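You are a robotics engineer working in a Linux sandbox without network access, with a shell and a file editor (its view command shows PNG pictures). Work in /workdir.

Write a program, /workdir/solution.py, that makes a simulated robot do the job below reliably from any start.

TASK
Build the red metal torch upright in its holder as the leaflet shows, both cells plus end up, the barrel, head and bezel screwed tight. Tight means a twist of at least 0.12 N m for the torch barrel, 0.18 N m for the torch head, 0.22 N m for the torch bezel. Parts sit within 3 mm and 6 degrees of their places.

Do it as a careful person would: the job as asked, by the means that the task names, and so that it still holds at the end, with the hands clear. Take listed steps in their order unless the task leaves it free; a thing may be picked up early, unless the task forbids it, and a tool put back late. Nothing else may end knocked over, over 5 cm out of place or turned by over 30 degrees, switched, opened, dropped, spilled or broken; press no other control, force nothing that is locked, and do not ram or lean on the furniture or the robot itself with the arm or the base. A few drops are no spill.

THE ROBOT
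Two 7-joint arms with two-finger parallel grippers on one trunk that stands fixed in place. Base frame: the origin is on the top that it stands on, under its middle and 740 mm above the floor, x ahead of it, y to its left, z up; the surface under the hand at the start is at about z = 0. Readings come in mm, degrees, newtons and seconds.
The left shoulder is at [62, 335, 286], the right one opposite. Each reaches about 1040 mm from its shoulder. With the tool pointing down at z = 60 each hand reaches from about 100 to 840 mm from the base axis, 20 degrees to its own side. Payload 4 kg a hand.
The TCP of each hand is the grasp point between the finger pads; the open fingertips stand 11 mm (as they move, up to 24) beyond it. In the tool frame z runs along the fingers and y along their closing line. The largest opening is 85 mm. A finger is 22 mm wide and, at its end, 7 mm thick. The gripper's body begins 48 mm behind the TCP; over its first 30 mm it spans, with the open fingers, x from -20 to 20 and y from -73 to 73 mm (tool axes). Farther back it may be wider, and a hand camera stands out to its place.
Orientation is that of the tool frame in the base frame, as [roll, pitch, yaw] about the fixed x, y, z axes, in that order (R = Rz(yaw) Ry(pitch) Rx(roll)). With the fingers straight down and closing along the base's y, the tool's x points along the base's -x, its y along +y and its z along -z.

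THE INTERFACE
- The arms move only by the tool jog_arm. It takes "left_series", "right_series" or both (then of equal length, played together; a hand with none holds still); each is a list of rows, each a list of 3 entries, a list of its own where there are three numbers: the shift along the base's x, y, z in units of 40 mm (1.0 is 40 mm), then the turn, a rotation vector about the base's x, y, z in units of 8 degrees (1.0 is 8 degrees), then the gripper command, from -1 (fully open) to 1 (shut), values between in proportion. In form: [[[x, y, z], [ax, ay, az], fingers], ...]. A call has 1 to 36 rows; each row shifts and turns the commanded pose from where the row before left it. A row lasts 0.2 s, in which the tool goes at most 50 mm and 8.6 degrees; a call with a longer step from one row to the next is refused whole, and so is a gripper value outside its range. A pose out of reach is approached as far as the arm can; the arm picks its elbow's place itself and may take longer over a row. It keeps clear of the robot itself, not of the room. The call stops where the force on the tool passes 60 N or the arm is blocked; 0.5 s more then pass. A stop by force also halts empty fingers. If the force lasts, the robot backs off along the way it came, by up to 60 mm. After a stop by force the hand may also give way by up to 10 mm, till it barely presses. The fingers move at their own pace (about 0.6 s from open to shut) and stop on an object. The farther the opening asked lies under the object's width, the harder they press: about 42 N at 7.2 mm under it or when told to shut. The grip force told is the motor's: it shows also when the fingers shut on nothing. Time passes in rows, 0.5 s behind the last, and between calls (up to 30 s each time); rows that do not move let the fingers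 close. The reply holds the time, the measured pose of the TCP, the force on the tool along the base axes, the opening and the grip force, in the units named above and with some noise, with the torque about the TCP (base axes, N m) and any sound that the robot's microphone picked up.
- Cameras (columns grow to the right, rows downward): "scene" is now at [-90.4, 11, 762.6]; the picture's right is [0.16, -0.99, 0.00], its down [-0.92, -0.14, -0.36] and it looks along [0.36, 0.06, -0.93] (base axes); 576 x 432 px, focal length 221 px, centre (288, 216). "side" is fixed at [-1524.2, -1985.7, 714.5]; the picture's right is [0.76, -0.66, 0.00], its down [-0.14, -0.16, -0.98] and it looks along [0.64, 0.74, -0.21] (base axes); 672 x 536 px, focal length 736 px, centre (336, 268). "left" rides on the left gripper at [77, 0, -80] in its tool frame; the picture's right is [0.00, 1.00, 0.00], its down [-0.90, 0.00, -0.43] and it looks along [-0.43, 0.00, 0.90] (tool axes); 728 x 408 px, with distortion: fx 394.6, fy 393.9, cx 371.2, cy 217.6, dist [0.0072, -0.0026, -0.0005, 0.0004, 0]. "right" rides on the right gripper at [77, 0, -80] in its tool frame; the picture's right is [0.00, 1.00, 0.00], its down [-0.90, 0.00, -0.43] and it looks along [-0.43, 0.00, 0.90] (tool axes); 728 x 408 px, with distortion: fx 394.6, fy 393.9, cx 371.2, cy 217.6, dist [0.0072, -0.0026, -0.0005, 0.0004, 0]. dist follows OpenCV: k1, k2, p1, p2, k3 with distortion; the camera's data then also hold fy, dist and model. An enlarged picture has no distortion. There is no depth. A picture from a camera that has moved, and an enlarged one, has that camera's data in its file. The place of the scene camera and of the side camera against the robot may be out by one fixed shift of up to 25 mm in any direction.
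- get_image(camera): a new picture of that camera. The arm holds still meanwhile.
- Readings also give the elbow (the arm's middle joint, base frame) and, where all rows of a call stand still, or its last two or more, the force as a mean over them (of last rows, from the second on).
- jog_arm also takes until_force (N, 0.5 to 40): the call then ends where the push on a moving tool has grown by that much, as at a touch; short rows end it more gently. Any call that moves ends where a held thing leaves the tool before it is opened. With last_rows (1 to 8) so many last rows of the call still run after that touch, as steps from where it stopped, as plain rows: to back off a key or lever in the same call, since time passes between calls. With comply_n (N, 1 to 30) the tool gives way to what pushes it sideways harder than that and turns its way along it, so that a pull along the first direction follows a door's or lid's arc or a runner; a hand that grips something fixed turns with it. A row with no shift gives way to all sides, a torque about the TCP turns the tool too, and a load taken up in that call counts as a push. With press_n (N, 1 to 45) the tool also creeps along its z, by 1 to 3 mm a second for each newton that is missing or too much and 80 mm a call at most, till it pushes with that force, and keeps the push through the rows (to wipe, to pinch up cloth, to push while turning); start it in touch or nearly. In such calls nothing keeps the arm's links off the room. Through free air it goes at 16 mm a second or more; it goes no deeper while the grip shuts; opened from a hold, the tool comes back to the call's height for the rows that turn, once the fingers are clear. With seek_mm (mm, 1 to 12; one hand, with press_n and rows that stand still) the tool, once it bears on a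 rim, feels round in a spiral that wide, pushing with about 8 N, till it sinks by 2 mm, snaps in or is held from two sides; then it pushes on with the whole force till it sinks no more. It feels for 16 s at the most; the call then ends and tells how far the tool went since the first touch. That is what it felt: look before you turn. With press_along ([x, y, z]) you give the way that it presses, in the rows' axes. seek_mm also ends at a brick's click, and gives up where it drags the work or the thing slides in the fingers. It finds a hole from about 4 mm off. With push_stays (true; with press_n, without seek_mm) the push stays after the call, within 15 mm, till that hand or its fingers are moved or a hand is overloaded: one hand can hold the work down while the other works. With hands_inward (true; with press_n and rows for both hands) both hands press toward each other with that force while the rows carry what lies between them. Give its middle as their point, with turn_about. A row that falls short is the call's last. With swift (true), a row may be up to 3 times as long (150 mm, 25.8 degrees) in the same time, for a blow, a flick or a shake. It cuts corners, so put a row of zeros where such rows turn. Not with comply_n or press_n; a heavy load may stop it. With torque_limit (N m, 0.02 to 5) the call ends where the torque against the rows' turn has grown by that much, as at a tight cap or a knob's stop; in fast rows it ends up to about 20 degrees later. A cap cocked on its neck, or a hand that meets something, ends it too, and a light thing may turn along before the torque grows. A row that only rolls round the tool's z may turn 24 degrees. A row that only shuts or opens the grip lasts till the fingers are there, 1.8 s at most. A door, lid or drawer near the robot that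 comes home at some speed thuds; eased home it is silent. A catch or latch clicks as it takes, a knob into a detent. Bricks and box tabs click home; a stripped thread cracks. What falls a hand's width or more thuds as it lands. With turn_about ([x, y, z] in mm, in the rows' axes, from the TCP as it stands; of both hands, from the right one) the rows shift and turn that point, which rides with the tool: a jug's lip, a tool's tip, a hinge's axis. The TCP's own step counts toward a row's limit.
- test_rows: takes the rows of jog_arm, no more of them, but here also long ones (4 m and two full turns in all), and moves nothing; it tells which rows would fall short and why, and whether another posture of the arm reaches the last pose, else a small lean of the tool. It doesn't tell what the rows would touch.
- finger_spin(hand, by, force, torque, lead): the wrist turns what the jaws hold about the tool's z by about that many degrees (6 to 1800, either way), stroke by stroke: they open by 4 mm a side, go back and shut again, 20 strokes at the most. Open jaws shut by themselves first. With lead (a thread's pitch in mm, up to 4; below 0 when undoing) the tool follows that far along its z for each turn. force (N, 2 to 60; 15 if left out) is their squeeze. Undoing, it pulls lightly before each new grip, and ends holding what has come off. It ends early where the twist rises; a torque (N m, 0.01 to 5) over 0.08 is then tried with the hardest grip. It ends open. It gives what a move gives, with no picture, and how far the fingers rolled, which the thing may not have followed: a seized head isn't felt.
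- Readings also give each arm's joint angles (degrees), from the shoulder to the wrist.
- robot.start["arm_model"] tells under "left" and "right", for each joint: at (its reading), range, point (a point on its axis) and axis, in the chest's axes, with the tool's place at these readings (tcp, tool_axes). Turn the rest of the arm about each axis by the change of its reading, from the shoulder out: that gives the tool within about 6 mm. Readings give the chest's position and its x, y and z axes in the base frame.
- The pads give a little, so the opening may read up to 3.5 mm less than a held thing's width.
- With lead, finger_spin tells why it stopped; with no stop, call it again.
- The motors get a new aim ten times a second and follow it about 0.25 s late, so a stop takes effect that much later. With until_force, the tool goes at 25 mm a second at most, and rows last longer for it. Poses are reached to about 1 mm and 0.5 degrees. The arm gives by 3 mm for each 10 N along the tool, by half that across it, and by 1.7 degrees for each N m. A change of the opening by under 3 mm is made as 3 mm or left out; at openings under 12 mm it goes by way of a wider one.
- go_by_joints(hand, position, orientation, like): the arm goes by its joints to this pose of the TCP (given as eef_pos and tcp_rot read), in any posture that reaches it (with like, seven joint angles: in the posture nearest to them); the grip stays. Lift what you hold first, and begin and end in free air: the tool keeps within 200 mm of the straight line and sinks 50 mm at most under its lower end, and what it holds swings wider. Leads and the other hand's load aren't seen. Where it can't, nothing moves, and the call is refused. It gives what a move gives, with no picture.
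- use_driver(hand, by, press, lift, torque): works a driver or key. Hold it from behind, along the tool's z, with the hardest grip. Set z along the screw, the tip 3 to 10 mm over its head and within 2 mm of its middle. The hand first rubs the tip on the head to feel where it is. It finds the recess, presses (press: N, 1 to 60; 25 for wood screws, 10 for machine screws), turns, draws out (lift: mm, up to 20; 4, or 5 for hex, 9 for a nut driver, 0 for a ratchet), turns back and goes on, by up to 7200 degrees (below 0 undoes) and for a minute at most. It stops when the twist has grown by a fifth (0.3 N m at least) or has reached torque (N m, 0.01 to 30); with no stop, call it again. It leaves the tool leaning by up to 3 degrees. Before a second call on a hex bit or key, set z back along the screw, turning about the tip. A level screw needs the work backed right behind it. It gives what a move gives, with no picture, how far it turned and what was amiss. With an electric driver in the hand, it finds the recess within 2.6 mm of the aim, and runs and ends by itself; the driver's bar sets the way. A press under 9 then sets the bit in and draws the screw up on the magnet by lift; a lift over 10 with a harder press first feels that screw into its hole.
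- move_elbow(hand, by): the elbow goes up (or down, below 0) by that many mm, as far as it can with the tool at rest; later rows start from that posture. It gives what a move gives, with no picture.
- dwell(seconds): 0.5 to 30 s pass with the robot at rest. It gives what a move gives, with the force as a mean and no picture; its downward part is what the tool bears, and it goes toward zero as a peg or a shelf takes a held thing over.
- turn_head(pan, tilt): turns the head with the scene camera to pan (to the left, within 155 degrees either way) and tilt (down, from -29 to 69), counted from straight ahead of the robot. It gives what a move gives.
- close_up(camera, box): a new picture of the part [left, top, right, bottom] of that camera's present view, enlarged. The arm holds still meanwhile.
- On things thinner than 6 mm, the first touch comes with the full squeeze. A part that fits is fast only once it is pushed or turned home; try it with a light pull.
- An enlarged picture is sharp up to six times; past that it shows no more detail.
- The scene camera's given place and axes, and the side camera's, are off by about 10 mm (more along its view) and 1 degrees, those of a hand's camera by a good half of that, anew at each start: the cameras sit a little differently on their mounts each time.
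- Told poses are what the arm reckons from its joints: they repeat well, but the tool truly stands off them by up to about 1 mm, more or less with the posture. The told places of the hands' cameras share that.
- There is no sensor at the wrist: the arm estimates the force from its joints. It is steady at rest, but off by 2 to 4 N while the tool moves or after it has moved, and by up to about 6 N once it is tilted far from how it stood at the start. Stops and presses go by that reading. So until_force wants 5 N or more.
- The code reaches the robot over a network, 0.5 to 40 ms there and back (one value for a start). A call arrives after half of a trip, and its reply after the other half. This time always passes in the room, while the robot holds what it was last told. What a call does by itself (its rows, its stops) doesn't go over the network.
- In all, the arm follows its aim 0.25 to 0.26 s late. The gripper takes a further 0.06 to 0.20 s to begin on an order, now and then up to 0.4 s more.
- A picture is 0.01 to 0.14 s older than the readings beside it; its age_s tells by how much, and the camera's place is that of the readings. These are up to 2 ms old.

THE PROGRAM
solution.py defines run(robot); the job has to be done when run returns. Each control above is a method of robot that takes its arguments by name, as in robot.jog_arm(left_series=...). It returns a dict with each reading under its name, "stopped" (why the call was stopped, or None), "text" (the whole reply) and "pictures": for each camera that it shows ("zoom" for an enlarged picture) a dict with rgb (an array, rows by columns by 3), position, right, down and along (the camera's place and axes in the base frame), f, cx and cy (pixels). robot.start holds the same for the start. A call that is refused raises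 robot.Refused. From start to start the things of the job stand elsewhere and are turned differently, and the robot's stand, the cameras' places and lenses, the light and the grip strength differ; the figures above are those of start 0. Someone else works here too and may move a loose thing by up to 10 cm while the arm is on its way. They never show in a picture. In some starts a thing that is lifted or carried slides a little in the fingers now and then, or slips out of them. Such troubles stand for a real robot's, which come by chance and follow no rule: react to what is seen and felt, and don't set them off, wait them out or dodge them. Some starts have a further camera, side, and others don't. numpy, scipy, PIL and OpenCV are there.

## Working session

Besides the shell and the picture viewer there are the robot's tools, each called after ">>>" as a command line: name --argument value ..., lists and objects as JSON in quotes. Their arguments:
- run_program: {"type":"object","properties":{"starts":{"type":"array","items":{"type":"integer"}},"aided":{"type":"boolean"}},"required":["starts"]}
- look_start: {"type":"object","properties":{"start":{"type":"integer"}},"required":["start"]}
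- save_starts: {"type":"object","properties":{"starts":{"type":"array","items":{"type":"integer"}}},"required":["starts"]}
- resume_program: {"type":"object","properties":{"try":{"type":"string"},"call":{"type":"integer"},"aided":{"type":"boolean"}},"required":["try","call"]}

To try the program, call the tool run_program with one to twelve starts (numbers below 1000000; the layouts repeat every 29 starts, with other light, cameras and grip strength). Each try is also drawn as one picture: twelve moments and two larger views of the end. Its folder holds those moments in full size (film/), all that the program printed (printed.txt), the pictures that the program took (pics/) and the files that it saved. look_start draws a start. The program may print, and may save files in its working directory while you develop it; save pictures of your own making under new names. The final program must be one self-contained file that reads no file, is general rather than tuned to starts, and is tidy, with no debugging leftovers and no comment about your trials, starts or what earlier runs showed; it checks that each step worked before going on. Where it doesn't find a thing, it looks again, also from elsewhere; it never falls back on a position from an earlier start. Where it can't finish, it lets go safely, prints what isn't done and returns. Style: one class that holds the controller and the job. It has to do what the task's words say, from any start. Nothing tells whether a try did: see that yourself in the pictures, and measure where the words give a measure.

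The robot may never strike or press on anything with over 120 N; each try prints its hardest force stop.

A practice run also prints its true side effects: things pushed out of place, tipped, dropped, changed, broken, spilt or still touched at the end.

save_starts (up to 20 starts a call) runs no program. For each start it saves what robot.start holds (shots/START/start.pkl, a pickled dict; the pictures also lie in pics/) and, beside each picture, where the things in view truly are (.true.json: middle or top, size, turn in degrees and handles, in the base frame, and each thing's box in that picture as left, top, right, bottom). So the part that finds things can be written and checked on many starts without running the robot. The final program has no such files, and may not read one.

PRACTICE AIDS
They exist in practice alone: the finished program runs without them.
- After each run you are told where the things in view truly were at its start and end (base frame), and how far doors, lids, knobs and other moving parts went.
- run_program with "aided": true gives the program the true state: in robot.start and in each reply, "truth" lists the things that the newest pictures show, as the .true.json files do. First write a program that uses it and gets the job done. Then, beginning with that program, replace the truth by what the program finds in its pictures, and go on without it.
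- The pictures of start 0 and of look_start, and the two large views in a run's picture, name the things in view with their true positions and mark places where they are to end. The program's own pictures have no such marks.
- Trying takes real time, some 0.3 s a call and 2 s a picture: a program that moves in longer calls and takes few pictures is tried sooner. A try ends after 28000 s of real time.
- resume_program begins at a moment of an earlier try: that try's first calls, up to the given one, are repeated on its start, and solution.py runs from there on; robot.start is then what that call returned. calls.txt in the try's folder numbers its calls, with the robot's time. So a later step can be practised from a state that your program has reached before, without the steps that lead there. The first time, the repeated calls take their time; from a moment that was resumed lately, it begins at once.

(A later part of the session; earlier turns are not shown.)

>>> run_program --starts '[65,66,95,70,84,85,72,81,75,73,79,61]' --aided true

```text
start 65: the program ran to its end; ended at 1723 s after 1040 calls; force stops 0; side effects: none; picture: runs/029_start65/film.png
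truly, at the start (base frame, mm): tail cap middle [353.0, 213.0, 16.0], turned 31.0 degrees; round cell middle [135.0, 233.0, 25.0], turned -115.0 degrees; round cell middle [238.0, 326.0, 25.0], turned 47.0 degrees; led holder middle [52.0, 80.0, 7.0], turned 154.0 degrees; wide reflector middle [291.0, -248.0, 12.0], turned 132.0 degrees; round lens middle [371.0, -249.0, 5.0], turned -83.0 degrees; torch barrel middle [185.0, 405.0, 16.0], turned -155.0 degrees; torch head middle [277.0, -148.0, 21.0], turned 42.0 degrees; torch bezel middle [260.0, 30.0, 10.0], turned 144.0 degrees; leaflet middle [509.0, 66.0, 133.0], turned -87.0 degrees; barrel peg middle [245.0, 230.0, 14.0], turned -90.0 degrees; reflector carton middle [535.0, 415.0, 60.0], turned -88.0 degrees; lens carton middle [540.0, -270.0, 45.0], turned -93.0 degrees
truly, at the end (base frame, mm): tail cap middle [175.0, 80.0, 24.0], turned 32.0 degrees; round cell middle [175.0, 80.0, 114.0], turned -125.0 degrees; round cell middle [175.0, 79.0, 64.0], turned 6.0 degrees; led holder middle [175.0, 81.0, 147.0], turned 116.0 degrees; wide reflector middle [175.0, 80.0, 169.0], turned 102.0 degrees; round lens middle [175.0, 80.0, 180.0], turned -39.0 degrees; torch barrel middle [175.0, 80.0, 88.0], turned -172.0 degrees; torch head middle [175.0, 80.0, 156.0], turned 36.0 degrees; torch bezel middle [175.0, 80.0, 178.0], turned 96.0 degrees
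The torch is built.

start 66: the program ran to its end; ended at 1662 s after 1107 calls; force stops 0; side effects: none; picture: runs/029_start66/film.png
truly, at the start (base frame, mm): tail cap middle [288.0, 632.0, 16.0], turned 35.0 degrees; round cell middle [29.0, 619.0, 25.0], turned 24.0 degrees; round cell middle [284.0, 433.0, 25.0], turned 63.0 degrees; led holder middle [55.0, 231.0, 7.0], turned 172.0 degrees; wide reflector middle [63.0, 122.0, 12.0], turned 23.0 degrees; round lens middle [153.0, 255.0, 5.0], turned -1.0 degrees; torch barrel middle [332.0, 296.0, 16.0], turned 40.0 degrees; torch head middle [253.0, 242.0, 21.0], turned -117.0 degrees; torch bezel middle [246.0, 126.0, 10.0], turned 123.0 degrees; reflector carton middle [535.0, 715.0, 60.0], turned -88.0 degrees; lens carton middle [540.0, 30.0, 45.0], turned -93.0 degrees; leaflet middle [481.0, 357.0, 133.0], turned -80.0 degrees; barrel peg middle [245.0, 530.0, 14.0], turned -90.0 degrees; burnt module middle [245.0, -160.0, 20.0], turned -70.0 degrees; thumb nut middle [175.0, -273.0, 123.0], turned -90.0 degrees; leaflet middle [494.0, -320.0, 133.0], turned -90.0 degrees
truly, at the end (base frame, mm): tail cap middle [175.0, 380.0, 24.0], turned -88.0 degrees; round cell middle [174.0, 380.0, 114.0], turned 96.0 degrees; round cell middle [176.0, 380.0, 64.0], turned 67.0 degrees; led holder middle [175.0, 380.0, 147.0], turned 176.0 degrees; wide reflector middle [175.0, 380.0, 169.0], turned -18.0 degrees; round lens middle [175.0, 380.0, 180.0], turned -25.0 degrees; torch barrel middle [175.0, 380.0, 88.0], turned 5.0 degrees; torch head middle [175.0, 380.0, 156.0], turned -114.0 degrees; torch bezel middle [175.0, 380.0, 178.0], turned 144.0 degrees
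The torch is built.

start 95: the program ran to its end; ended at 2325 s after 1442 calls; force stops 0; side effects: none; picture: runs/029_start95/film.png
truly, at the start (base frame, mm): tail cap middle [288.0, 632.0, 16.0], turned 35.0 degrees; round cell middle [29.0, 619.0, 25.0], turned 24.0 degrees; round cell middle [284.0, 433.0, 25.0], turned 63.0 degrees; led holder middle [55.0, 231.0, 7.0], turned 172.0 degrees; wide reflector middle [63.0, 122.0, 12.0], turned 23.0 degrees; round lens middle [153.0, 255.0, 5.0], turned -1.0 degrees; torch barrel middle [332.0, 296.0, 16.0], turned 40.0 degrees; torch head middle [253.0, 242.0, 21.0], turned -117.0 degrees; torch bezel middle [246.0, 126.0, 10.0], turned 123.0 degrees; leaflet middle [481.0, 357.0, 133.0], turned -80.0 degrees; lens carton middle [540.0, 30.0, 45.0], turned -93.0 degrees; barrel peg middle [245.0, 530.0, 14.0], turned -90.0 degrees; burnt module middle [245.0, -160.0, 20.0], turned -70.0 degrees; reflector carton middle [535.0, 715.0, 60.0], turned -88.0 degrees; thumb nut middle [175.0, -273.0, 123.0], turned -90.0 degrees; leaflet middle [494.0, -320.0, 133.0], turned -90.0 degrees
truly, at the end (base frame, mm): tail cap middle [175.0, 380.0, 24.0], turned -88.0 degrees; round cell middle [176.0, 380.0, 114.0], turned -37.0 degrees; round cell middle [175.0, 380.0, 64.0], turned 101.0 degrees; led holder middle [175.0, 381.0, 147.0], turned 81.0 degrees; wide reflector middle [175.0, 380.0, 169.0], turned 81.0 degrees; round lens middle [175.0, 380.0, 180.0], turned 36.0 degrees; torch barrel middle [175.0, 380.0, 88.0], turned 77.0 degrees; torch head middle [175.0, 380.0, 156.0], turned -128.0 degrees; torch bezel middle [175.0, 380.0, 178.0], turned 119.0 degrees
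The torch is built.

start 70: the program ran to its end; ended at 1421 s after 1018 calls; force stops 0; side effects: none; picture: runs/029_start70/film.png
truly, at the start (base frame, mm): tail cap middle [47.0, 639.0, 16.0], turned 26.0 degrees; round cell middle [117.0, 660.0, 25.0], turned -104.0 degrees; round cell middle [210.0, 663.0, 25.0], turned -178.0 degrees; led holder middle [40.0, 104.0, 7.0], turned 110.0 degrees; wide reflector middle [158.0, 120.0, 12.0], turned -166.0 degrees; round lens middle [130.0, 204.0, 5.0], turned -157.0 degrees; torch barrel middle [264.0, 196.0, 16.0], turned 164.0 degrees; torch head middle [294.0, 400.0, 21.0], turned -168.0 degrees; torch bezel middle [221.0, 35.0, 10.0], turned -28.0 degrees; lens carton middle [540.0, 30.0, 45.0], turned -93.0 degrees; reflector carton middle [535.0, 715.0, 60.0], turned -88.0 degrees; leaflet middle [458.0, 377.0, 133.0], turned -86.0 degrees; burnt module middle [245.0, -160.0, 20.0], turned -70.0 degrees; barrel peg middle [245.0, 530.0, 14.0], turned -90.0 degrees; thumb nut middle [175.0, -273.0, 123.0], turned -90.0 degrees; leaflet middle [494.0, -320.0, 133.0], turned -90.0 degrees
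truly, at the end (base frame, mm): tail cap middle [175.0, 380.0, 24.0], turned -88.0 degrees; round cell middle [175.0, 380.0, 114.0], turned -148.0 degrees; round cell middle [175.0, 379.0, 64.0], turned -149.0 degrees; led holder middle [175.0, 380.0, 147.0], turned 59.0 degrees; wide reflector middle [175.0, 380.0, 169.0], turned -104.0 degrees; round lens middle [175.0, 380.0, 180.0], turned -49.0 degrees; torch barrel middle [175.0, 380.0, 88.0], turned -59.0 degrees; torch head middle [175.0, 380.0, 156.0], turned 141.0 degrees; torch bezel middle [175.0, 380.0, 178.0], turned -21.0 degrees
The torch is built.

start 84: the program ran to its end; ended at 1395 s after 989 calls; force stops 0; side effects: none; picture: runs/029_start84/film.png
truly, at the start (base frame, mm): tail cap middle [30.0, 661.0, 16.0], turned 114.0 degrees; round cell middle [65.0, 589.0, 25.0], turned -96.0 degrees; round cell middle [179.0, 597.0, 25.0], turned 70.0 degrees; led holder middle [61.0, 453.0, 7.0], turned 70.0 degrees; wide reflector middle [153.0, 54.0, 12.0], turned 103.0 degrees; round lens middle [289.0, 344.0, 5.0], turned -93.0 degrees; torch barrel middle [295.0, 428.0, 16.0], turned 156.0 degrees; torch head middle [325.0, 516.0, 21.0], turned -98.0 degrees; torch bezel middle [312.0, 175.0, 10.0], turned 35.0 degrees; reflector carton middle [535.0, 715.0, 60.0], turned -88.0 degrees; lens carton middle [540.0, 30.0, 45.0], turned -93.0 degrees; leaflet middle [494.0, 380.0, 133.0], turned -90.0 degrees; barrel peg middle [245.0, 530.0, 14.0], turned -90.0 degrees; burnt module middle [245.0, -160.0, 20.0], turned -70.0 degrees; thumb nut middle [175.0, -273.0, 123.0], turned -90.0 degrees; leaflet middle [494.0, -320.0, 133.0], turned -90.0 degrees
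truly, at the end (base frame, mm): tail cap middle [175.0, 380.0, 24.0], turned -28.0 degrees; round cell middle [176.0, 380.0, 114.0], turned -136.0 degrees; round cell middle [175.0, 380.0, 64.0], turned 70.0 degrees; led holder middle [175.0, 380.0, 147.0], turned 56.0 degrees; wide reflector middle [175.0, 380.0, 169.0], turned 156.0 degrees; round lens middle [175.0, 380.0, 180.0], turned -84.0 degrees; torch barrel middle [175.0, 380.0, 88.0], turned 22.0 degrees; torch head middle [175.0, 380.0, 156.0], turned 174.0 degrees; torch bezel middle [175.0, 380.0, 178.0], turned 25.0 degrees
The torch is built.

start 85: the program ran to its end; ended at 1655 s after 1127 calls; force stops 0; side effects: none; picture: runs/029_start85/film.png
truly, at the start (base frame, mm): tail cap middle [70.0, 550.0, 16.0], turned -108.0 degrees; round cell middle [8.0, 440.0, 25.0], turned 59.0 degrees; round cell middle [280.0, 494.0, 25.0], turned 153.0 degrees; led holder middle [25.0, 137.0, 7.0], turned -129.0 degrees; wide reflector middle [45.0, 196.0, 12.0], turned -95.0 degrees; round lens middle [223.0, 54.0, 5.0], turned 135.0 degrees; torch barrel middle [314.0, 147.0, 16.0], turned 56.0 degrees; torch head middle [337.0, 377.0, 21.0], turned 40.0 degrees; torch bezel middle [312.0, 86.0, 10.0], turned -159.0 degrees; lens carton middle [540.0, -70.0, 45.0], turned -93.0 degrees; reflector carton middle [535.0, 615.0, 60.0], turned -88.0 degrees; leaflet middle [514.0, 266.0, 133.0], turned -90.0 degrees; barrel peg middle [245.0, 430.0, 14.0], turned -90.0 degrees; burnt module middle [245.0, -260.0, 20.0], turned -70.0 degrees
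truly, at the end (base frame, mm): tail cap middle [175.0, 280.0, 24.0], turned -148.0 degrees; round cell middle [175.0, 280.0, 114.0], turned 161.0 degrees; round cell middle [175.0, 279.0, 64.0], turned 21.0 degrees; led holder middle [175.0, 279.0, 147.0], turned -152.0 degrees; wide reflector middle [175.0, 280.0, 169.0], turned 0.0 degrees; round lens middle [175.0, 280.0, 180.0], turned 126.0 degrees; torch barrel middle [175.0, 280.0, 88.0], turned 14.0 degrees; torch head middle [175.0, 280.0, 156.0], turned -60.0 degrees; torch bezel middle [175.0, 280.0, 178.0], turned 154.0 degrees
The torch is built.

start 72: the program ran to its end; ended at 1658 s after 1083 calls; force stops 0; side effects: none; picture: runs/029_start72/film.png
truly, at the start (base frame, mm): tail cap middle [314.0, -313.0, 16.0], turned -52.0 degrees; round cell middle [277.0, -527.0, 25.0], turned 107.0 degrees; round cell middle [197.0, -596.0, 25.0], turned 163.0 degrees; led holder middle [302.0, -167.0, 7.0], turned 95.0 degrees; wide reflector middle [205.0, -187.0, 12.0], turned -37.0 degrees; round lens middle [133.0, 38.0, 5.0], turned -75.0 degrees; torch barrel middle [23.0, -190.0, 16.0], turned -78.0 degrees; torch head middle [188.0, -438.0, 21.0], turned -167.0 degrees; torch bezel middle [115.0, -120.0, 10.0], turned 174.0 degrees; barrel peg middle [105.0, -480.0, 14.0], turned 90.0 degrees
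truly, at the end (base frame, mm): tail cap middle [175.0, -330.0, 24.0], turned -88.0 degrees; round cell middle [175.0, -331.0, 64.0], turned 119.0 degrees; round cell middle [175.0, -329.0, 114.0], turned 112.0 degrees; led holder middle [175.0, -331.0, 147.0], turned 39.0 degrees; wide reflector middle [175.0, -330.0, 169.0], turned 7.0 degrees; round lens middle [175.0, -330.0, 180.0], turned -20.0 degrees; torch barrel middle [175.0, -330.0, 88.0], turned 38.0 degrees; torch head middle [175.0, -330.0, 156.0], turned -171.0 degrees; torch bezel middle [175.0, -330.0, 178.0], turned 178.0 degrees
The torch is built.

start 81: the program ran to its end; ended at 1386 s after 907 calls; force stops 0; side effects: none; picture: runs/029_start81/film.png
truly, at the start (base frame, mm): tail cap middle [156.0, -627.0, 16.0], turned 167.0 degrees; round cell middle [264.0, -464.0, 25.0], turned -91.0 degrees; round cell middle [159.0, -542.0, 25.0], turned -85.0 degrees; led holder middle [337.0, -286.0, 7.0], turned -159.0 degrees; wide reflector middle [310.0, -81.0, 12.0], turned 34.0 degrees; round lens middle [253.0, -163.0, 5.0], turned -62.0 degrees; torch barrel middle [38.0, -189.0, 16.0], turned -63.0 degrees; torch head middle [133.0, -126.0, 21.0], turned -31.0 degrees; torch bezel middle [196.0, 26.0, 10.0], turned -117.0 degrees; barrel peg middle [105.0, -480.0, 14.0], turned 90.0 degrees
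truly, at the end (base frame, mm): tail cap middle [175.0, -330.0, 24.0], turned 149.0 degrees; round cell middle [176.0, -330.0, 64.0], turned -74.0 degrees; round cell middle [175.0, -330.0, 114.0], turned -42.0 degrees; led holder middle [175.0, -330.0, 147.0], turned -176.0 degrees; wide reflector middle [175.0, -330.0, 169.0], turned -27.0 degrees; round lens middle [175.0, -329.0, 180.0], turned -75.0 degrees; torch barrel middle [175.0, -330.0, 88.0], turned -28.0 degrees; torch head middle [175.0, -330.0, 156.0], turned -78.0 degrees; torch bezel middle [175.0, -330.0, 178.0], turned -119.0 degrees
The torch is built.

start 75: the program ran to its end; ended at 1167 s after 810 calls; force stops 0; side effects: none; picture: runs/029_start75/film.png
truly, at the start (base frame, mm): tail cap middle [190.0, 381.0, 16.0], turned 180.0 degrees; round cell middle [91.0, 759.0, 25.0], turned -100.0 degrees; round cell middle [173.0, 719.0, 25.0], turned -55.0 degrees; led holder middle [55.0, 433.0, 7.0], turned -152.0 degrees; wide reflector middle [47.0, 596.0, 12.0], turned 121.0 degrees; round lens middle [166.0, 201.0, 5.0], turned 141.0 degrees; torch barrel middle [312.0, 544.0, 16.0], turned -136.0 degrees; torch head middle [324.0, 736.0, 21.0], turned -41.0 degrees; torch bezel middle [318.0, 446.0, 10.0], turned -88.0 degrees; leaflet middle [506.0, 556.0, 133.0], turned -89.0 degrees; leaflet middle [494.0, -120.0, 133.0], turned -90.0 degrees; thumb nut middle [175.0, -73.0, 123.0], turned -90.0 degrees; lantern hood middle [175.0, -120.0, 120.0], turned -90.0 degrees; thumb nut middle [175.0, -167.0, 123.0], turned -90.0 degrees; burnt module middle [245.0, 40.0, 20.0], turned -70.0 degrees; lantern globe middle [175.0, -120.0, 78.0], turned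 -90.0 degrees
truly, at the end (base frame, mm): tail cap middle [175.0, 580.0, 24.0], turned -27.0 degrees; round cell middle [175.0, 580.0, 114.0], turned -134.0 degrees; round cell middle [174.0, 580.0, 64.0], turned -65.0 degrees; led holder middle [175.0, 581.0, 147.0], turned -104.0 degrees; wide reflector middle [175.0, 580.0, 169.0], turned 116.0 degrees; round lens middle [175.0, 580.0, 180.0], turned -85.0 degrees; torch barrel middle [175.0, 580.0, 88.0], turned -43.0 degrees; torch head middle [175.0, 580.0, 156.0], turned -86.0 degrees; torch bezel middle [175.0, 580.0, 178.0], turned -72.0 degrees
The torch is built.

start 73: the program ran to its end; ended at 1191 s after 840 calls; force stops 0; side effects: none; picture: runs/029_start73/film.png
truly, at the start (base frame, mm): tail cap middle [302.0, 2.0, 16.0], turned 48.0 degrees; round cell middle [70.0, 207.0, 25.0], turned 171.0 degrees; round cell middle [284.0, 203.0, 25.0], turned -86.0 degrees; led holder middle [90.0, -26.0, 7.0], turned -127.0 degrees; wide reflector middle [18.0, -127.0, 12.0], turned 12.0 degrees; round lens middle [209.0, -291.0, 5.0], turned 175.0 degrees; torch barrel middle [193.0, 104.0, 20.0], turned 91.0 degrees; torch head middle [324.0, -80.0, 21.0], turned -81.0 degrees; torch bezel middle [207.0, -125.0, 10.0], turned -175.0 degrees; leaflet middle [494.0, 4.0, 133.0], turned -92.0 degrees; lens carton middle [540.0, -320.0, 45.0], turned -93.0 degrees; reflector carton middle [535.0, 365.0, 60.0], turned -88.0 degrees; barrel peg middle [254.0, 131.0, 14.0], turned -78.0 degrees
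truly, at the end (base frame, mm): tail cap middle [175.0, 30.0, 24.0], turned 32.0 degrees; round cell middle [175.0, 31.0, 64.0], turned -168.0 degrees; round cell middle [175.0, 29.0, 114.0], turned -45.0 degrees; led holder middle [175.0, 30.0, 147.0], turned -116.0 degrees; wide reflector middle [175.0, 30.0, 169.0], turned 18.0 degrees; round lens middle [175.0, 30.0, 180.0], turned 150.0 degrees; torch barrel middle [175.0, 30.0, 88.0], turned 0.0 degrees; torch head middle [175.0, 30.0, 156.0], turned -96.0 degrees; torch bezel middle [175.0, 30.0, 178.0], turned 141.0 degrees
The torch is built.

start 79: the program ran to its end; ended at 2448 s after 1189 calls; force stops 0; side effects: none; picture: runs/029_start79/film.png
truly, at the start (base frame, mm): tail cap middle [128.0, 150.0, 16.0], turned -14.0 degrees; round cell middle [238.0, -117.0, 25.0], turned -114.0 degrees; round cell middle [62.0, -87.0, 25.0], turned -149.0 degrees; led holder middle [246.0, 294.0, 7.0], turned 69.0 degrees; wide reflector middle [217.0, 53.0, 12.0], turned 162.0 degrees; round lens middle [205.0, 375.0, 5.0], turned 71.0 degrees; torch barrel middle [138.0, -74.0, 21.0], turned 86.0 degrees; torch head middle [149.0, 232.0, 21.0], turned -102.0 degrees; torch bezel middle [35.0, 96.0, 10.0], turned 97.0 degrees; barrel peg middle [143.0, -119.0, 14.0], turned 88.0 degrees
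truly, at the end (base frame, mm): tail cap middle [125.0, 20.0, 24.0], turned 32.0 degrees; round cell middle [126.0, 20.0, 114.0], turned -155.0 degrees; round cell middle [125.0, 21.0, 64.0], turned -105.0 degrees; led holder middle [124.0, 20.0, 147.0], turned 114.0 degrees; wide reflector middle [125.0, 20.0, 169.0], turned 166.0 degrees; round lens middle [249.0, 280.0, 5.0], turned 115.0 degrees; torch barrel middle [125.0, 20.0, 88.0], turned -17.0 degrees; torch head middle [125.0, 20.0, 156.0], turned -118.0 degrees; torch bezel middle [35.0, 96.0, 10.0], turned 97.0 degrees
Not done: fitting the lens, fitting the bezel

start 61: the program ran to its end; ended at 411 s after 179 calls; force stops 0; side effects: none; picture: runs/029_start61/film.png
truly, at the start (base frame, mm): tail cap middle [80.0, -142.0, 16.0], turned 57.0 degrees; round cell middle [189.0, 254.0, 25.0], turned 74.0 degrees; round cell middle [250.0, 229.0, 25.0], turned 103.0 degrees; led holder middle [139.0, -113.0, 7.0], turned 178.0 degrees; wide reflector middle [300.0, -182.0, 12.0], turned -171.0 degrees; round lens middle [13.0, -182.0, 5.0], turned -101.0 degrees; torch barrel middle [160.0, 102.0, 66.0], turned -112.0 degrees; torch head middle [357.0, -278.0, 21.0], turned -152.0 degrees; torch bezel middle [272.0, 17.0, 10.0], turned -53.0 degrees; lens carton middle [540.0, -370.0, 45.0], turned -93.0 degrees; reflector carton middle [535.0, 315.0, 60.0], turned -88.0 degrees; leaflet middle [467.0, -14.0, 133.0], turned -90.0 degrees; barrel peg middle [160.0, 102.0, 14.0], turned -112.0 degrees
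truly, at the end (base frame, mm): tail cap middle [80.0, -142.0, 16.0], turned 57.0 degrees; round cell middle [189.0, 254.0, 25.0], turned 74.0 degrees; round cell middle [250.0, 229.0, 25.0], turned 103.0 degrees; led holder middle [139.0, -113.0, 7.0], turned 178.0 degrees; wide reflector middle [300.0, -182.0, 12.0], turned -171.0 degrees; round lens middle [13.0, -182.0, 5.0], turned -101.0 degrees; torch barrel middle [160.0, 102.0, 66.0], turned -112.0 degrees; torch head middle [357.0, -278.0, 21.0], turned -152.0 degrees; torch bezel middle [272.0, 17.0, 10.0], turned -53.0 degrees
  return _methods._mean(a, axis=axis, dtype=dtype,
  ret = ret.dtype.type(ret / rcount)
Not done: fitting the cap, fitting the barrel, fitting the cell, fitting the led, fitting the head, fitting the reflector, fitting the lens, fitting the bezel
```

```bash
cd /workdir; ls; ls runs | tail -30; wc -l dev/*.py
```

```text
__pycache__
all_starts.txt
dev
pics
runs
shots
solution.py
start0
024_start46
024_start52
024_start56
025_start39
026_start39
027_start39
028_start32
028_start34
028_start36
028_start41
028_start57
028_start58
028_start59
028_start62
028_start63
028_start64
028_start65
028_start66
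029_start61
029_start65
029_start66
029_start70
029_start72
029_start73
029_start75
029_start79
029_start81
029_start84
029_start85
029_start95
    38 dev/base.py
    22 dev/e1.py
    28 dev/e2.py
     8 dev/final.py
    42 dev/geo.py
    72 dev/kin.py
   106 dev/lib.py
    11 dev/mont.py
    14 dev/p0_head.py
   163 dev/p1_kin.py
    64 dev/p2_pic.py
   255 dev/p3_vis.py
   207 dev/p3a_find.py
    96 dev/p3b_grip.py
   412 dev/p4_ctl.py
   227 dev/p5_man.py
   418 dev/p6_job.py
    17 dev/strokes.py
    33 dev/x_common.py
    68 dev/x_dev.py
    29 dev/x_dims.py
     1 dev/x_flag.py
    31 dev/x_led.py
    24 dev/x_m2.py
    11 dev/x_m3.py
    53 dev/x_mech1.py
    10 dev/x_run.py
     8 dev/x_survey.py
    33 dev/x_tq.py
    33 dev/x_tq2.py
    46 dev/x_tq3.py
     8 dev/z_final.py
  2588 total
```

```bash
cd /workdir; head -c 9000 runs/029_start61/log.txt; echo; echo ------; cat runs/029_start61/printed.txt | head -40
```

```text
[47 100] cal fits [0.9  0.9  0.84 0.87 0.84]
[47 100] calibrated right [-0.04  1.09  0.52 -0.54  0.22 -0.14] [176.37 -19.93   0.  ]
[67 158] cal fits [0.85 0.91 0.78 0.89 0.86]
[67 158] calibrated left [ 0.49  0.39  7.01  0.05  0.05 -0.08] [174.77 -20.08   0.  ]
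[67 158] checkpoint 67
[84 210]    new place reflector [ 298.17 -181.59    0.  ] 0.00 1.86
[84 210]    new place led [ 139.17 -112.59    0.  ] 0.00 1.40
[86 215]    new place cap [  80.35 -140.71    0.  ] 0.00 0.97
[86 215] PRINT the left arm reaches none of the poses 
[88 223] PRINT the right arm reaches none of the poses 
[89 223] PRINT no hand gets a good view of the cap [([80.0, -142.0], 0.0, 57.0, 0)]
[89 223] checkpoint 89
[89 223] PRINT the left arm reaches none of the poses 
[93 234] PRINT the right arm reaches none of the poses 
[94 234] PRINT no hand gets a good view of the cap [([80.0, -142.0], 0.0, 57.0, 0)]
[94 234] checkpoint 94
[99 254] PRINT the right arm reaches none of the poses 
[102 265] PRINT the left arm reaches none of the poses 
[103 265] PRINT no hand gets a good view of the cap [([80.0, -142.0], 0.0, 57.0, 0)]
[103 265] checkpoint 103
[103 265] PRINT the left arm reaches none of the poses 
[103 265] PRINT the right arm reaches none of the poses 
[104 265] PRINT no hand gets a good view of the cap [([80.0, -142.0], 0.0, 57.0, 0)]
[104 265] checkpoint 104
[104 265] PRINT the left arm reaches none of the poses 
[104 265] PRINT the right arm reaches none of the poses 
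[105 265] PRINT no hand gets a good view of the cap [([80.0, -142.0], 0.0, 57.0, 0)]
[105 265] checkpoint 105
[105 265] PRINT the left arm reaches none of the poses 
[105 265] PRINT the right arm reaches none of the poses 
[106 265] PRINT no hand gets a good view of the cap [([80.0, -142.0], 0.0, 57.0, 0)]
[106 265] checkpoint 106
[111 276] PRINT the left arm reaches none of the poses 
[115 285] PRINT the right arm reaches none of the poses 
[116 285] PRINT no hand gets a good view of the cap [([80.0, -142.0], 0.0, 57.0, 0)]
[116 285] checkpoint 116
[116 285] PRINT the left arm reaches none of the poses 
[116 285] PRINT the right arm reaches none of the poses 
[117 285] PRINT no hand gets a good view of the cap [([80.0, -142.0], 0.0, 57.0, 0)]
[117 285] checkpoint 117
[117 285] PRINT the left arm reaches none of the poses 
[123 295] PRINT the right arm reaches none of the poses 
[124 295] PRINT no hand gets a good view of the cap [([80.0, -142.0], 0.0, 57.0, 0)]
[124 295] checkpoint 124
[124 295] PRINT the right arm reaches none of the poses 
[133 316] PRINT the left arm reaches none of the poses 
[134 316] PRINT no hand gets a good view of the cap [([80.0, -142.0], 0.0, 57.0, 0)]
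[134 316] checkpoint 134
[134 316] PRINT the left arm reaches none of the poses 
[138 326] PRINT the right arm reaches none of the poses 
[139 326] PRINT no hand gets a good view of the cap [([80.0, -142.0], 0.0, 57.0, 0)]
[139 326] checkpoint 139
[139 326] PRINT the left arm reaches none of the poses 
[139 326] PRINT the right arm reaches none of the poses 
[140 326] PRINT no hand gets a good view of the cap [([80.0, -142.0], 0.0, 57.0, 0)]
[140 326] checkpoint 140
[140 326] PRINT the left arm reaches none of the poses 
[151 356]    study cap [  81.02 -144.27   -2.57] [ 0.66 -3.56 -2.57] lean 0.9 fit 0.81 like nan [([80.0, -142.0], 0.0, 57.0, 0)]
[163 377]    new place lens [  12.28 -183.26    0.  ] 0.00 1.92
[163 377]    new place cap [  81.28 -141.26    0.  ] 0.00 1.36
[165 386] PRINT the left arm reaches none of the poses 
[168 396] PRINT the right arm reaches none of the poses 
[169 396] PRINT no hand gets a good view of the cap [([80.0, -142.0], 0.0, 57.0, 0)]
[169 396] checkpoint 169
[169 396] PRINT the left arm reaches none of the poses 
[169 396] PRINT the right arm reaches none of the poses 
[170 396] PRINT no hand gets a good view of the cap [([80.0, -142.0], 0.0, 57.0, 0)]
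[170 396] checkpoint 170
[170 396] PRINT the left arm reaches none of the poses 
[170 396] PRINT the right arm reaches none of the poses 
[171 396] PRINT no hand gets a good view of the cap [([80.0, -142.0], 0.0, 57.0, 0)]
[171 396] checkpoint 171
[171 396] PRINT the left arm reaches none of the poses 
[175 404] PRINT the right arm reaches none of the poses 
[176 404] PRINT no hand gets a good view of the cap [([80.0, -142.0], 0.0, 57.0, 0)]
[176 404] checkpoint 176
[179 411] END ['fitting the cap', 'fitting the barrel', 'fitting the cell', 'fitting the led', 'fitting the head', 'fitting the reflector', 'fitting the lens', 'fitting the bezel']

------
numpy/_core/fromnumeric.py:3860: RuntimeWarning: Mean of empty slice.
  return _methods._mean(a, axis=axis, dtype=dtype,
numpy/_core/_methods.py:144: RuntimeWarning: invalid value encountered in scalar divide
  ret = ret.dtype.type(ret / rcount)
Not done: fitting the cap, fitting the barrel, fitting the cell, fitting the led, fitting the head, fitting the reflector, fitting the lens, fitting the bezel
```

```bash
cd /workdir; cat dev/p0_head.py dev/p1_kin.py dev/p2_pic.py dev/p3b_grip.py
```

```text
"""Builds the metal torch in its holder, in the leaflet's order. Lengths are in mm, angles in degrees."""
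import functools
import warnings
from types import SimpleNamespace as Record

import cv2
import numpy as np
from scipy import ndimage
from scipy.optimize import least_squares
from scipy.spatial.transform import Rotation

# A level tool has many equal sets of roll, pitch and yaw; any of them will do.
warnings.filterwarnings("ignore", "Gimbal lock")

UP = np.array([0.0, 0.0, 1.0])
HANDS = ("left", "right")
OTHER = {"left": "right", "right": "left"}


class Setback(Exception):
    """A step did not work; it may be tried again."""


# ---------------------------------------------------------------- geometry

def unit(v):
    return v / (np.linalg.norm(v, axis=-1, keepdims=True) + 1e-12)


def turns(axis, degrees):
    """Rotation matrices about one unit axis, for an angle or an array of them."""
    a = np.radians(degrees)[..., None, None]
    x, y, z = axis
    k = np.array([[0, -z, y], [z, 0, -x], [-y, x, 0]])
    return np.eye(3) + np.sin(a) * k + (1 - np.cos(a)) * (k @ k)


def tool_frame(yaw, tilt):
    """Fingers down and closing level, the camera's side toward yaw, the tips swung that way by tilt."""
    return turns(UP, yaw) @ np.diag([1.0, -1.0, -1.0]) @ turns([0, 1, 0], tilt)


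def grid(*axes):
    """Every combination of the given values, as one flat array for each."""
    return [a.ravel() for a in np.meshgrid(*[np.asarray(a, float) for a in axes], indexing="ij")]


def cylinder(foot, top, radius):
    foot, top = np.array(foot, float), np.array(top, float)
    return np.r_[(foot + top) / 2, unit(top - foot), np.linalg.norm(top - foot) / 2, radius]


def cylinder_distance(points, cylinders):
    """Signed distance from each point to the nearest of the cylinders."""
    best = np.full(points.shape[:-1], 1e4, np.float32)
    for c in np.float32(cylinders):
        d = points - c[:3]
        along = d @ c[3:6]
        across = np.sqrt(np.maximum(np.einsum("...i,...i", d, d) - along ** 2, 0)) - c[7]
        along = np.abs(along) - c[6]
        outside = np.hypot(np.maximum(along, 0), np.maximum(across, 0))
        best = np.minimum(best, outside + np.minimum(np.maximum(along, across), 0))
    return best


# ---------------------------------------------------------------- the arms

def arm_from(model, chest):
    """The arm's joints with all readings at zero, in the base frame."""
    R, t = np.eye(3), np.zeros(3)
    points, axes = [], []
    for point, axis, at in zip(model["point"], model["axis"], model["at"]):
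        point, axis = np.array(point), unit(np.array(axis))
        points.append(R @ point + t + chest)
        axes.append(np.round(R @ axis))
        back = turns(axis, -at)
        t, R = R @ (point - back @ point) + t, R @ back
    points, tcp = np.array(points), R @ np.array(model["tcp"]) + t + chest
    low, high = np.array(model["range"], float).T
    return Record(points=points, axes=np.array(axes), tcp=tcp, low=low, high=high,
                  tool=np.round(R @ np.array(model["tool_axes"]).T), shoulder=np.r_[points[0, :2], points[1, 2]],
                  upper=points[3, 2] - points[1, 2], fore=points[5, 2] - points[3, 2], hand=tcp[2] - points[5, 2])


def forward(arm, q):
    """TCP, tool axes, joint points and joint axes for each row of joint angles."""
    q = np.atleast_2d(q)
    R, t = np.tile(np.eye(3), (len(q), 1, 1)), np.zeros((len(q), 3))
    points, axes = [], []
    for k in range(7):
        points.append(R @ arm.points[k] + t)
        axes.append(R @ arm.axes[k])
        R = R @ turns(arm.axes[k], q[:, k])
        t = points[-1] - R @ arm.points[k]
    return R @ arm.tcp + t, R @ arm.tool, np.stack(points, 1), np.stack(axes, 1)


def follow(arm, q, p, R, steps=3):
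    """The least joint motion from q to the poses, as a jog makes it; NaN where they are out of reach."""
    lost = np.isnan(q[:, 0])
    q = np.nan_to_num(q)
    for step in range(steps + 1):
        at, frame, points, axes = forward(arm, q)
        off = np.hstack([(p - at) / 300, Rotation.from_matrix(R @ frame.transpose(0, 2, 1)).as_rotvec()])
        if step < steps:
            J = np.concatenate([np.cross(axes, at[:, None] - points) / 300, axes], 2)
            gain = np.linalg.solve(J.transpose(0, 2, 1) @ J + 1e-5 * np.eye(6), off[..., None])
            q = q + np.clip(np.degrees((J @ gain)[..., 0]), -25, 25)
    q[lost | (np.linalg.norm(off, axis=1) > 0.002) | (joint_room(arm, q) < 0)] = np.nan
    return q


def joint_room(arm, q):
    """Degrees left to the nearest joint limit, beyond a reserve."""
    return (np.minimum(q - arm.low, arm.high - q) - [8, 8, 8, 3, 8, 3, 6]).min(-1)


def ball_joint(R, small):
    """Angles about z, y and z that make R, with the one at index small within a quarter turn."""
    a = np.degrees(np.stack([np.arctan2(R[:, 1, 2], R[:, 0, 2]), np.arccos(np.clip(R[:, 2, 2], -1, 1)),
                             np.arctan2(R[:, 2, 1], -R[:, 2, 0])], 1))
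    return np.where(np.abs(a[:, [small]]) > 90, a * [1, -1, 1] + [180, 0, 180], a)


def inverse(arm, p, R, swivel):
    """Joint angles for the poses with the elbow up, swung sideways by swivel; NaN where out of reach."""
    d = p - arm.hand * R[:, :, 2] - arm.shoulder
    n, d = np.clip(np.linalg.norm(d, axis=1), 200, arm.upper + arm.fore - 1), unit(d)
    up = unit(UP - d * d[:, 2:])
    side, s = np.cross(up, d), np.radians(swivel)[:, None]
    up, side = np.cos(s) * up + np.sin(s) * side, np.cos(s) * side - np.sin(s) * up
    lift = np.arccos((arm.upper ** 2 + n ** 2 - arm.fore ** 2) / (2 * arm.upper * n))[:, None]
    bend = 180 - np.degrees(np.arccos((arm.upper ** 2 + arm.fore ** 2 - n ** 2) / (2 * arm.upper * arm.fore)))
    z = np.cos(lift) * d + np.sin(lift) * up
    upper = np.stack([np.cross(side, z), side, z], 2)
    wrist = (upper @ turns([0, 1, 0], bend)).transpose(0, 2, 1) @ R @ arm.tool.T
    q = np.hstack([ball_joint(upper, 2), bend[:, None], ball_joint(wrist, 0)])
    return follow(arm, (q * arm.axes.sum(1) + 180) % 360 - 180, p, R, 4)


def tip_length(width):
    """How far the fingertips stand beyond the TCP at this opening."""
    return np.sqrt(57.15 ** 2 - (width / 2 - 5) ** 2) - 32.2


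def finger_balls(width):
    """Balls (x, y, z, radius) in the tool frame that fill the two finger pads."""
    tip, y = tip_length(width), width / 2
    return np.array([(x, side * (y + r), tip - back, r) for side in (-1, 1)
                     for back, r, xs in ((3.7, 3.7, (-7.5, 0, 7.5)), (11, 4, (-7.5, 0, 7.5)),
                                         (20, 6, (-6, 6)), (31, 7, (-6, 6))) for x in xs])


def body_balls(width):
    """Balls that fill the gripper's linkage and body, its camera and the wrist."""
    tip, y = tip_length(width), width / 2
    balls = [(79, 0, -93, 25), (-41, 0, -88, 23), (-41, 0, -110, 23), (0, 0, -105, 42), (0, 0, -140, 42),
             (0, 0, -175, 42), (0, 0, -215, 43), (0, 0, -260, 52)]
    for side in (-1, 1):
        balls += [(55, side * 20, -148, 31), (0, side * 18, -69, 23), (0, side * 52, -68, 22),
                  (0, side * (y + 54) / 2, (tip - 112) / 2, 22)]
        balls += [(x, side * (y + 19), tip - 45, 14) for x in (-6, 6)]
    return np.array(balls, float)


def link_balls(points):
    """Centres (for each posture) and radii of balls that fill the upper arm and the forearm."""
    shoulder, elbow, wrist = points[:, [1]], points[:, [3]], points[:, [5]]
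    upper, fore = np.linspace(0, 1, 8)[:, None], np.linspace(0, 1, 7)[1:, None]
    centres = np.concatenate([shoulder + upper * (elbow - shoulder), elbow + fore * (wrist - elbow)], 1)
    return centres, np.array([64, 58, 50, 50, 50, 50, 58, 64, 56, 48, 44, 44, 46, 56.0])


PARKED = np.array([0, -8, 0, 32, 0, 95, 0.0])
MAST = [cylinder((0, 0, 0), (0, 0, 85), 54), cylinder((-10, 0, 100), (-165, 0, 740), 18),
        cylinder((-165, 0, 700), (-165, 0, 950), 110)]
MAST += [cylinder((x, 0, 82), (x, 0, 120), 39) for x in (-88, -45, 0, 42)]


# ---------------------------------------------------------------- pictures

def picture_from(shot):
    axes = Rotation.from_matrix(np.array([shot["right"], shot["down"], shot["along"]], float).T).as_matrix()
    return Record(rgb=np.ascontiguousarray(shot["rgb"], np.uint8), at=np.array(shot["position"], float), axes=axes,
                  focal=np.array([shot["f"], shot.get("fy", shot["f"])], float),
                  centre=np.array([shot["cx"], shot["cy"]], float) - 0.5,
                  dist=np.array(shot.get("dist", np.zeros(5)), float))


def project(picture, points):
    """Pixel (column, row) of each base point; far outside the picture for what lies behind the camera."""
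    d = (points - picture.at) @ picture.axes
    x, y = (np.clip(d[..., k] / np.maximum(d[..., 2], 1e-3), -3, 3) for k in (0, 1))
    if picture.dist.any():
        k1, k2, p1, p2, k3 = picture.dist
        r = np.minimum(x * x + y * y, 2)
        x, y = x * k + 2 * p1 * x * y + p2 * (r + 2 * x * x), y * k + p1 * (r + 2 * y * y) + 2 * p2 * x * y
    return np.stack([x, y], -1) * picture.focal + picture.centre


def in_frame(picture, pixels, border=0):
    return ((pixels >= border) & (pixels <= np.array(picture.rgb.shape[1::-1]) - 1 - border)).all(-1)


def sample(image, pixels):
    """The image's values at a two-dimensional array of pixels."""
    return cv2.remap(image, np.float32(pixels), None, cv2.INTER_LINEAR, borderMode=cv2.BORDER_REPLICATE)


def tints(rgb):
    """Red against green, blue against green and brightness, as logarithms."""
    r, g, b = np.moveaxis(np.log(np.float32(rgb) + 12), -1, 0)
    return np.stack([r - g, b - g, g], -1)


def mat_tint(rgb):
    """The tints of the green mat in this picture, or None if it shows none."""
    t = tints(rgb[::4, ::4]).reshape(-1, 3)
    t = t[(t[:, 0] < -0.25) & (t[:, 1] < 0) & (t[:, 1] - t[:, 0] > 0.1) & (t[:, 2] > 4)]
    return np.median(t, 0) if len(t) > 200 else None


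def is_mat(t):
    """Where tints, taken against the mat's, are those of the mat in light or shade."""
    shade = np.minimum(t[..., 2], 0)
    return (np.abs(t[..., 0] + 0.06 * shade) < 0.13) & (np.abs(t[..., 1]) < 0.1) & (t[..., 2] > -1.0)


def screened(eye, points, balls):
    """Which points are hidden from the eye by any of the balls (x, y, z, radius)."""
    rays = np.float32(points.reshape(-1, 3) - eye)
    length = np.linalg.norm(rays, axis=1)
    to_ball = np.float32(balls[:, :3] - eye)
    along = np.clip((rays / length[:, None]) @ to_ball.T, 0, length[:, None])
    hidden = ((to_ball ** 2).sum(1) - along ** 2 < balls[:, 3] ** 2) & (along > 0) & (along < length[:, None])
    return hidden.any(1).reshape(points.shape[:-1])


def disc(radius):
    return cv2.getStructuringElement(cv2.MORPH_ELLIPSE, (2 * int(radius) + 1,) * 2)


# ---------------------------------------------------------------- the steps, and how the parts are gripped

PLATE = 8.0
LEAD = 1.5
THREAD = 1080.0
FIRM = 0.7
TRIES = 16
# For each part in the leaflet's order: the height of its foot where it is let go and where it then rests, the part
# that it is aimed by, and the least twist (N m) that makes it tight. Of the two cells, the upper one is listed.
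STEPS = [Record(name=name, let_go=let_go, rest=rest, guide=guide, twist=twist) for name, let_go, rest, guide, twist in (
    ("cap", 8, 8, "holder", 0), ("barrel", 34.5, 34.5, "cap", 0.12), ("cell", 108, 89, "barrel", 0),
    ("led", 141, 140, "barrel", 0), ("head", 140, 139.5, "led", 0.18), ("reflector", 159.5, 157.5, "head", 0),
    ("lens", 177, 175, "reflector", 0), ("bezel", 173, 172.5, "lens", 0.22))]
GRIP_HEIGHT = {"cap": 15.5, "barrel": 86, "cell": 39, "led": 4.5, "head": 21, "reflector": 18, "lens": 3.5, "bezel": 4}
TURN_HEIGHT = {"barrel": 98, "head": 30.5, "bezel": 13}
LYING_TILTS = (40, 55, 70, 90, 105, 118, 130, -55, -70, -90, -105, -118, -130)
TILT_COST = {tilt: 1.5 * abs(tilt) + 20 * (tilt < 0) for tilt in (0, 12, 24, -12, 36, -24, 48, -36)}


def grip_opening(name):
    """What the fingers are told to shut to: delicate parts get a light grip."""
    return WIDTH[name] - 5 if name in ("reflector", "lens") else 0


def across(thing):
    """The part's width between the fingers."""
    return WIDTH[thing.name] if upright(thing) else 2 * RADIUS[thing.name]


def convincing(seen):
    """Whether the edges and colours that were measured are those of the part. A standing barrel mirrors the mat."""
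    if seen.name == "barrel" and upright(seen):
        return seen.fit > 0.48
    return seen.likeness > -0.2 and seen.fit + 0.15 * min(seen.likeness, 1) > 0.6


def sits_at(seen, seat):
    return apart(seen, seat) < 4 and -6 < seen.at[2] - seat.at[2] < 2.5 and lean_of(seen) < (3 if seen.name == "led" else 5)


def grips_on(thing):
    """Grips, best first, with the tool tilted from the part's axis; the tool's point 'pad' is on that axis at 'height'."""
    tip, grips = tip_length(WIDTH[thing.name] - 2), []
    if upright(thing):
        for tilt, cost in TILT_COST.items():
            lean = np.sin(np.radians(tilt))
            x = -np.clip(25 * lean, -6, 6)
            grips.append(Record(tilt=tilt, pad=np.array([x, 0, tip]), cost=cost,
                                height=GRIP_HEIGHT[thing.name] + (11 - abs(x)) * abs(lean)))
    else:
        for tilt, share, floor in zip(*grid(LYING_TILTS, (0.6, 0.75, 0.4), (3, 8))):
            lean, level = np.abs([np.sin(np.radians(tilt)), np.cos(np.radians(tilt))])
            depth = max(4, (WIDTH[thing.name] / 2 - floor - 11 * level) / lean)
            grips.append(Record(tilt=tilt, pad=np.array([0, 0, tip - depth]), height=share * HEIGHT[thing.name],
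                                cost=abs(abs(tilt) - 55) / 2 + 10 * (tilt < 0) + 200 * abs(share - 0.6) + 6 * floor))
    return sorted(grips, key=lambda grip: grip.cost)


def turning_grips(name):
    """Grips for screwing, best first, with the part's widest band in the middle of the pads."""
    pad = np.array([0, 0, tip_length(WIDTH[name] - 2) - 12])
    return [Record(tilt=tilt, pad=pad, height=TURN_HEIGHT[name], cost=cost) for tilt, cost in TILT_COST.items()]


def azimuths(thing, grip):
    """The sides of the part from which it can be gripped."""
    if not upright(thing):
        return np.array([0.0 if grip.tilt > 0 else 180.0])
    return np.arange(30.0, 390, 60 if thing.name == "cap" else 15)


def tool_poses(thing, grip, sides):
    R = thing.R @ tool_frame(sides, grip.tilt)
    return thing.at + grip.height * thing.R[:, 2] - R @ grip.pad, R


def into_frame(p, R, thing):
    return changed(thing, at=R.T @ (thing.at - p), R=R.T @ thing.R)


def out_of_frame(p, R, thing):
    return changed(thing, at=p + R @ thing.at, R=R @ thing.R)


def filling(thing):
    """Balls (x, y, z, radius) along the thing's axis."""
    radius, height = RADIUS[thing.name], HEIGHT[thing.name]
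    end = min(0.7 * radius / height, 0.5)
    return np.array([[*on_axis(thing, share), radius] for share in np.linspace(end, 1 - end, int(height / radius) + 1)])


def level_heading(R):
    """The level direction toward the camera's side of a tool that closes level."""
    return unit(np.cross(UP, R[..., 1]))
```

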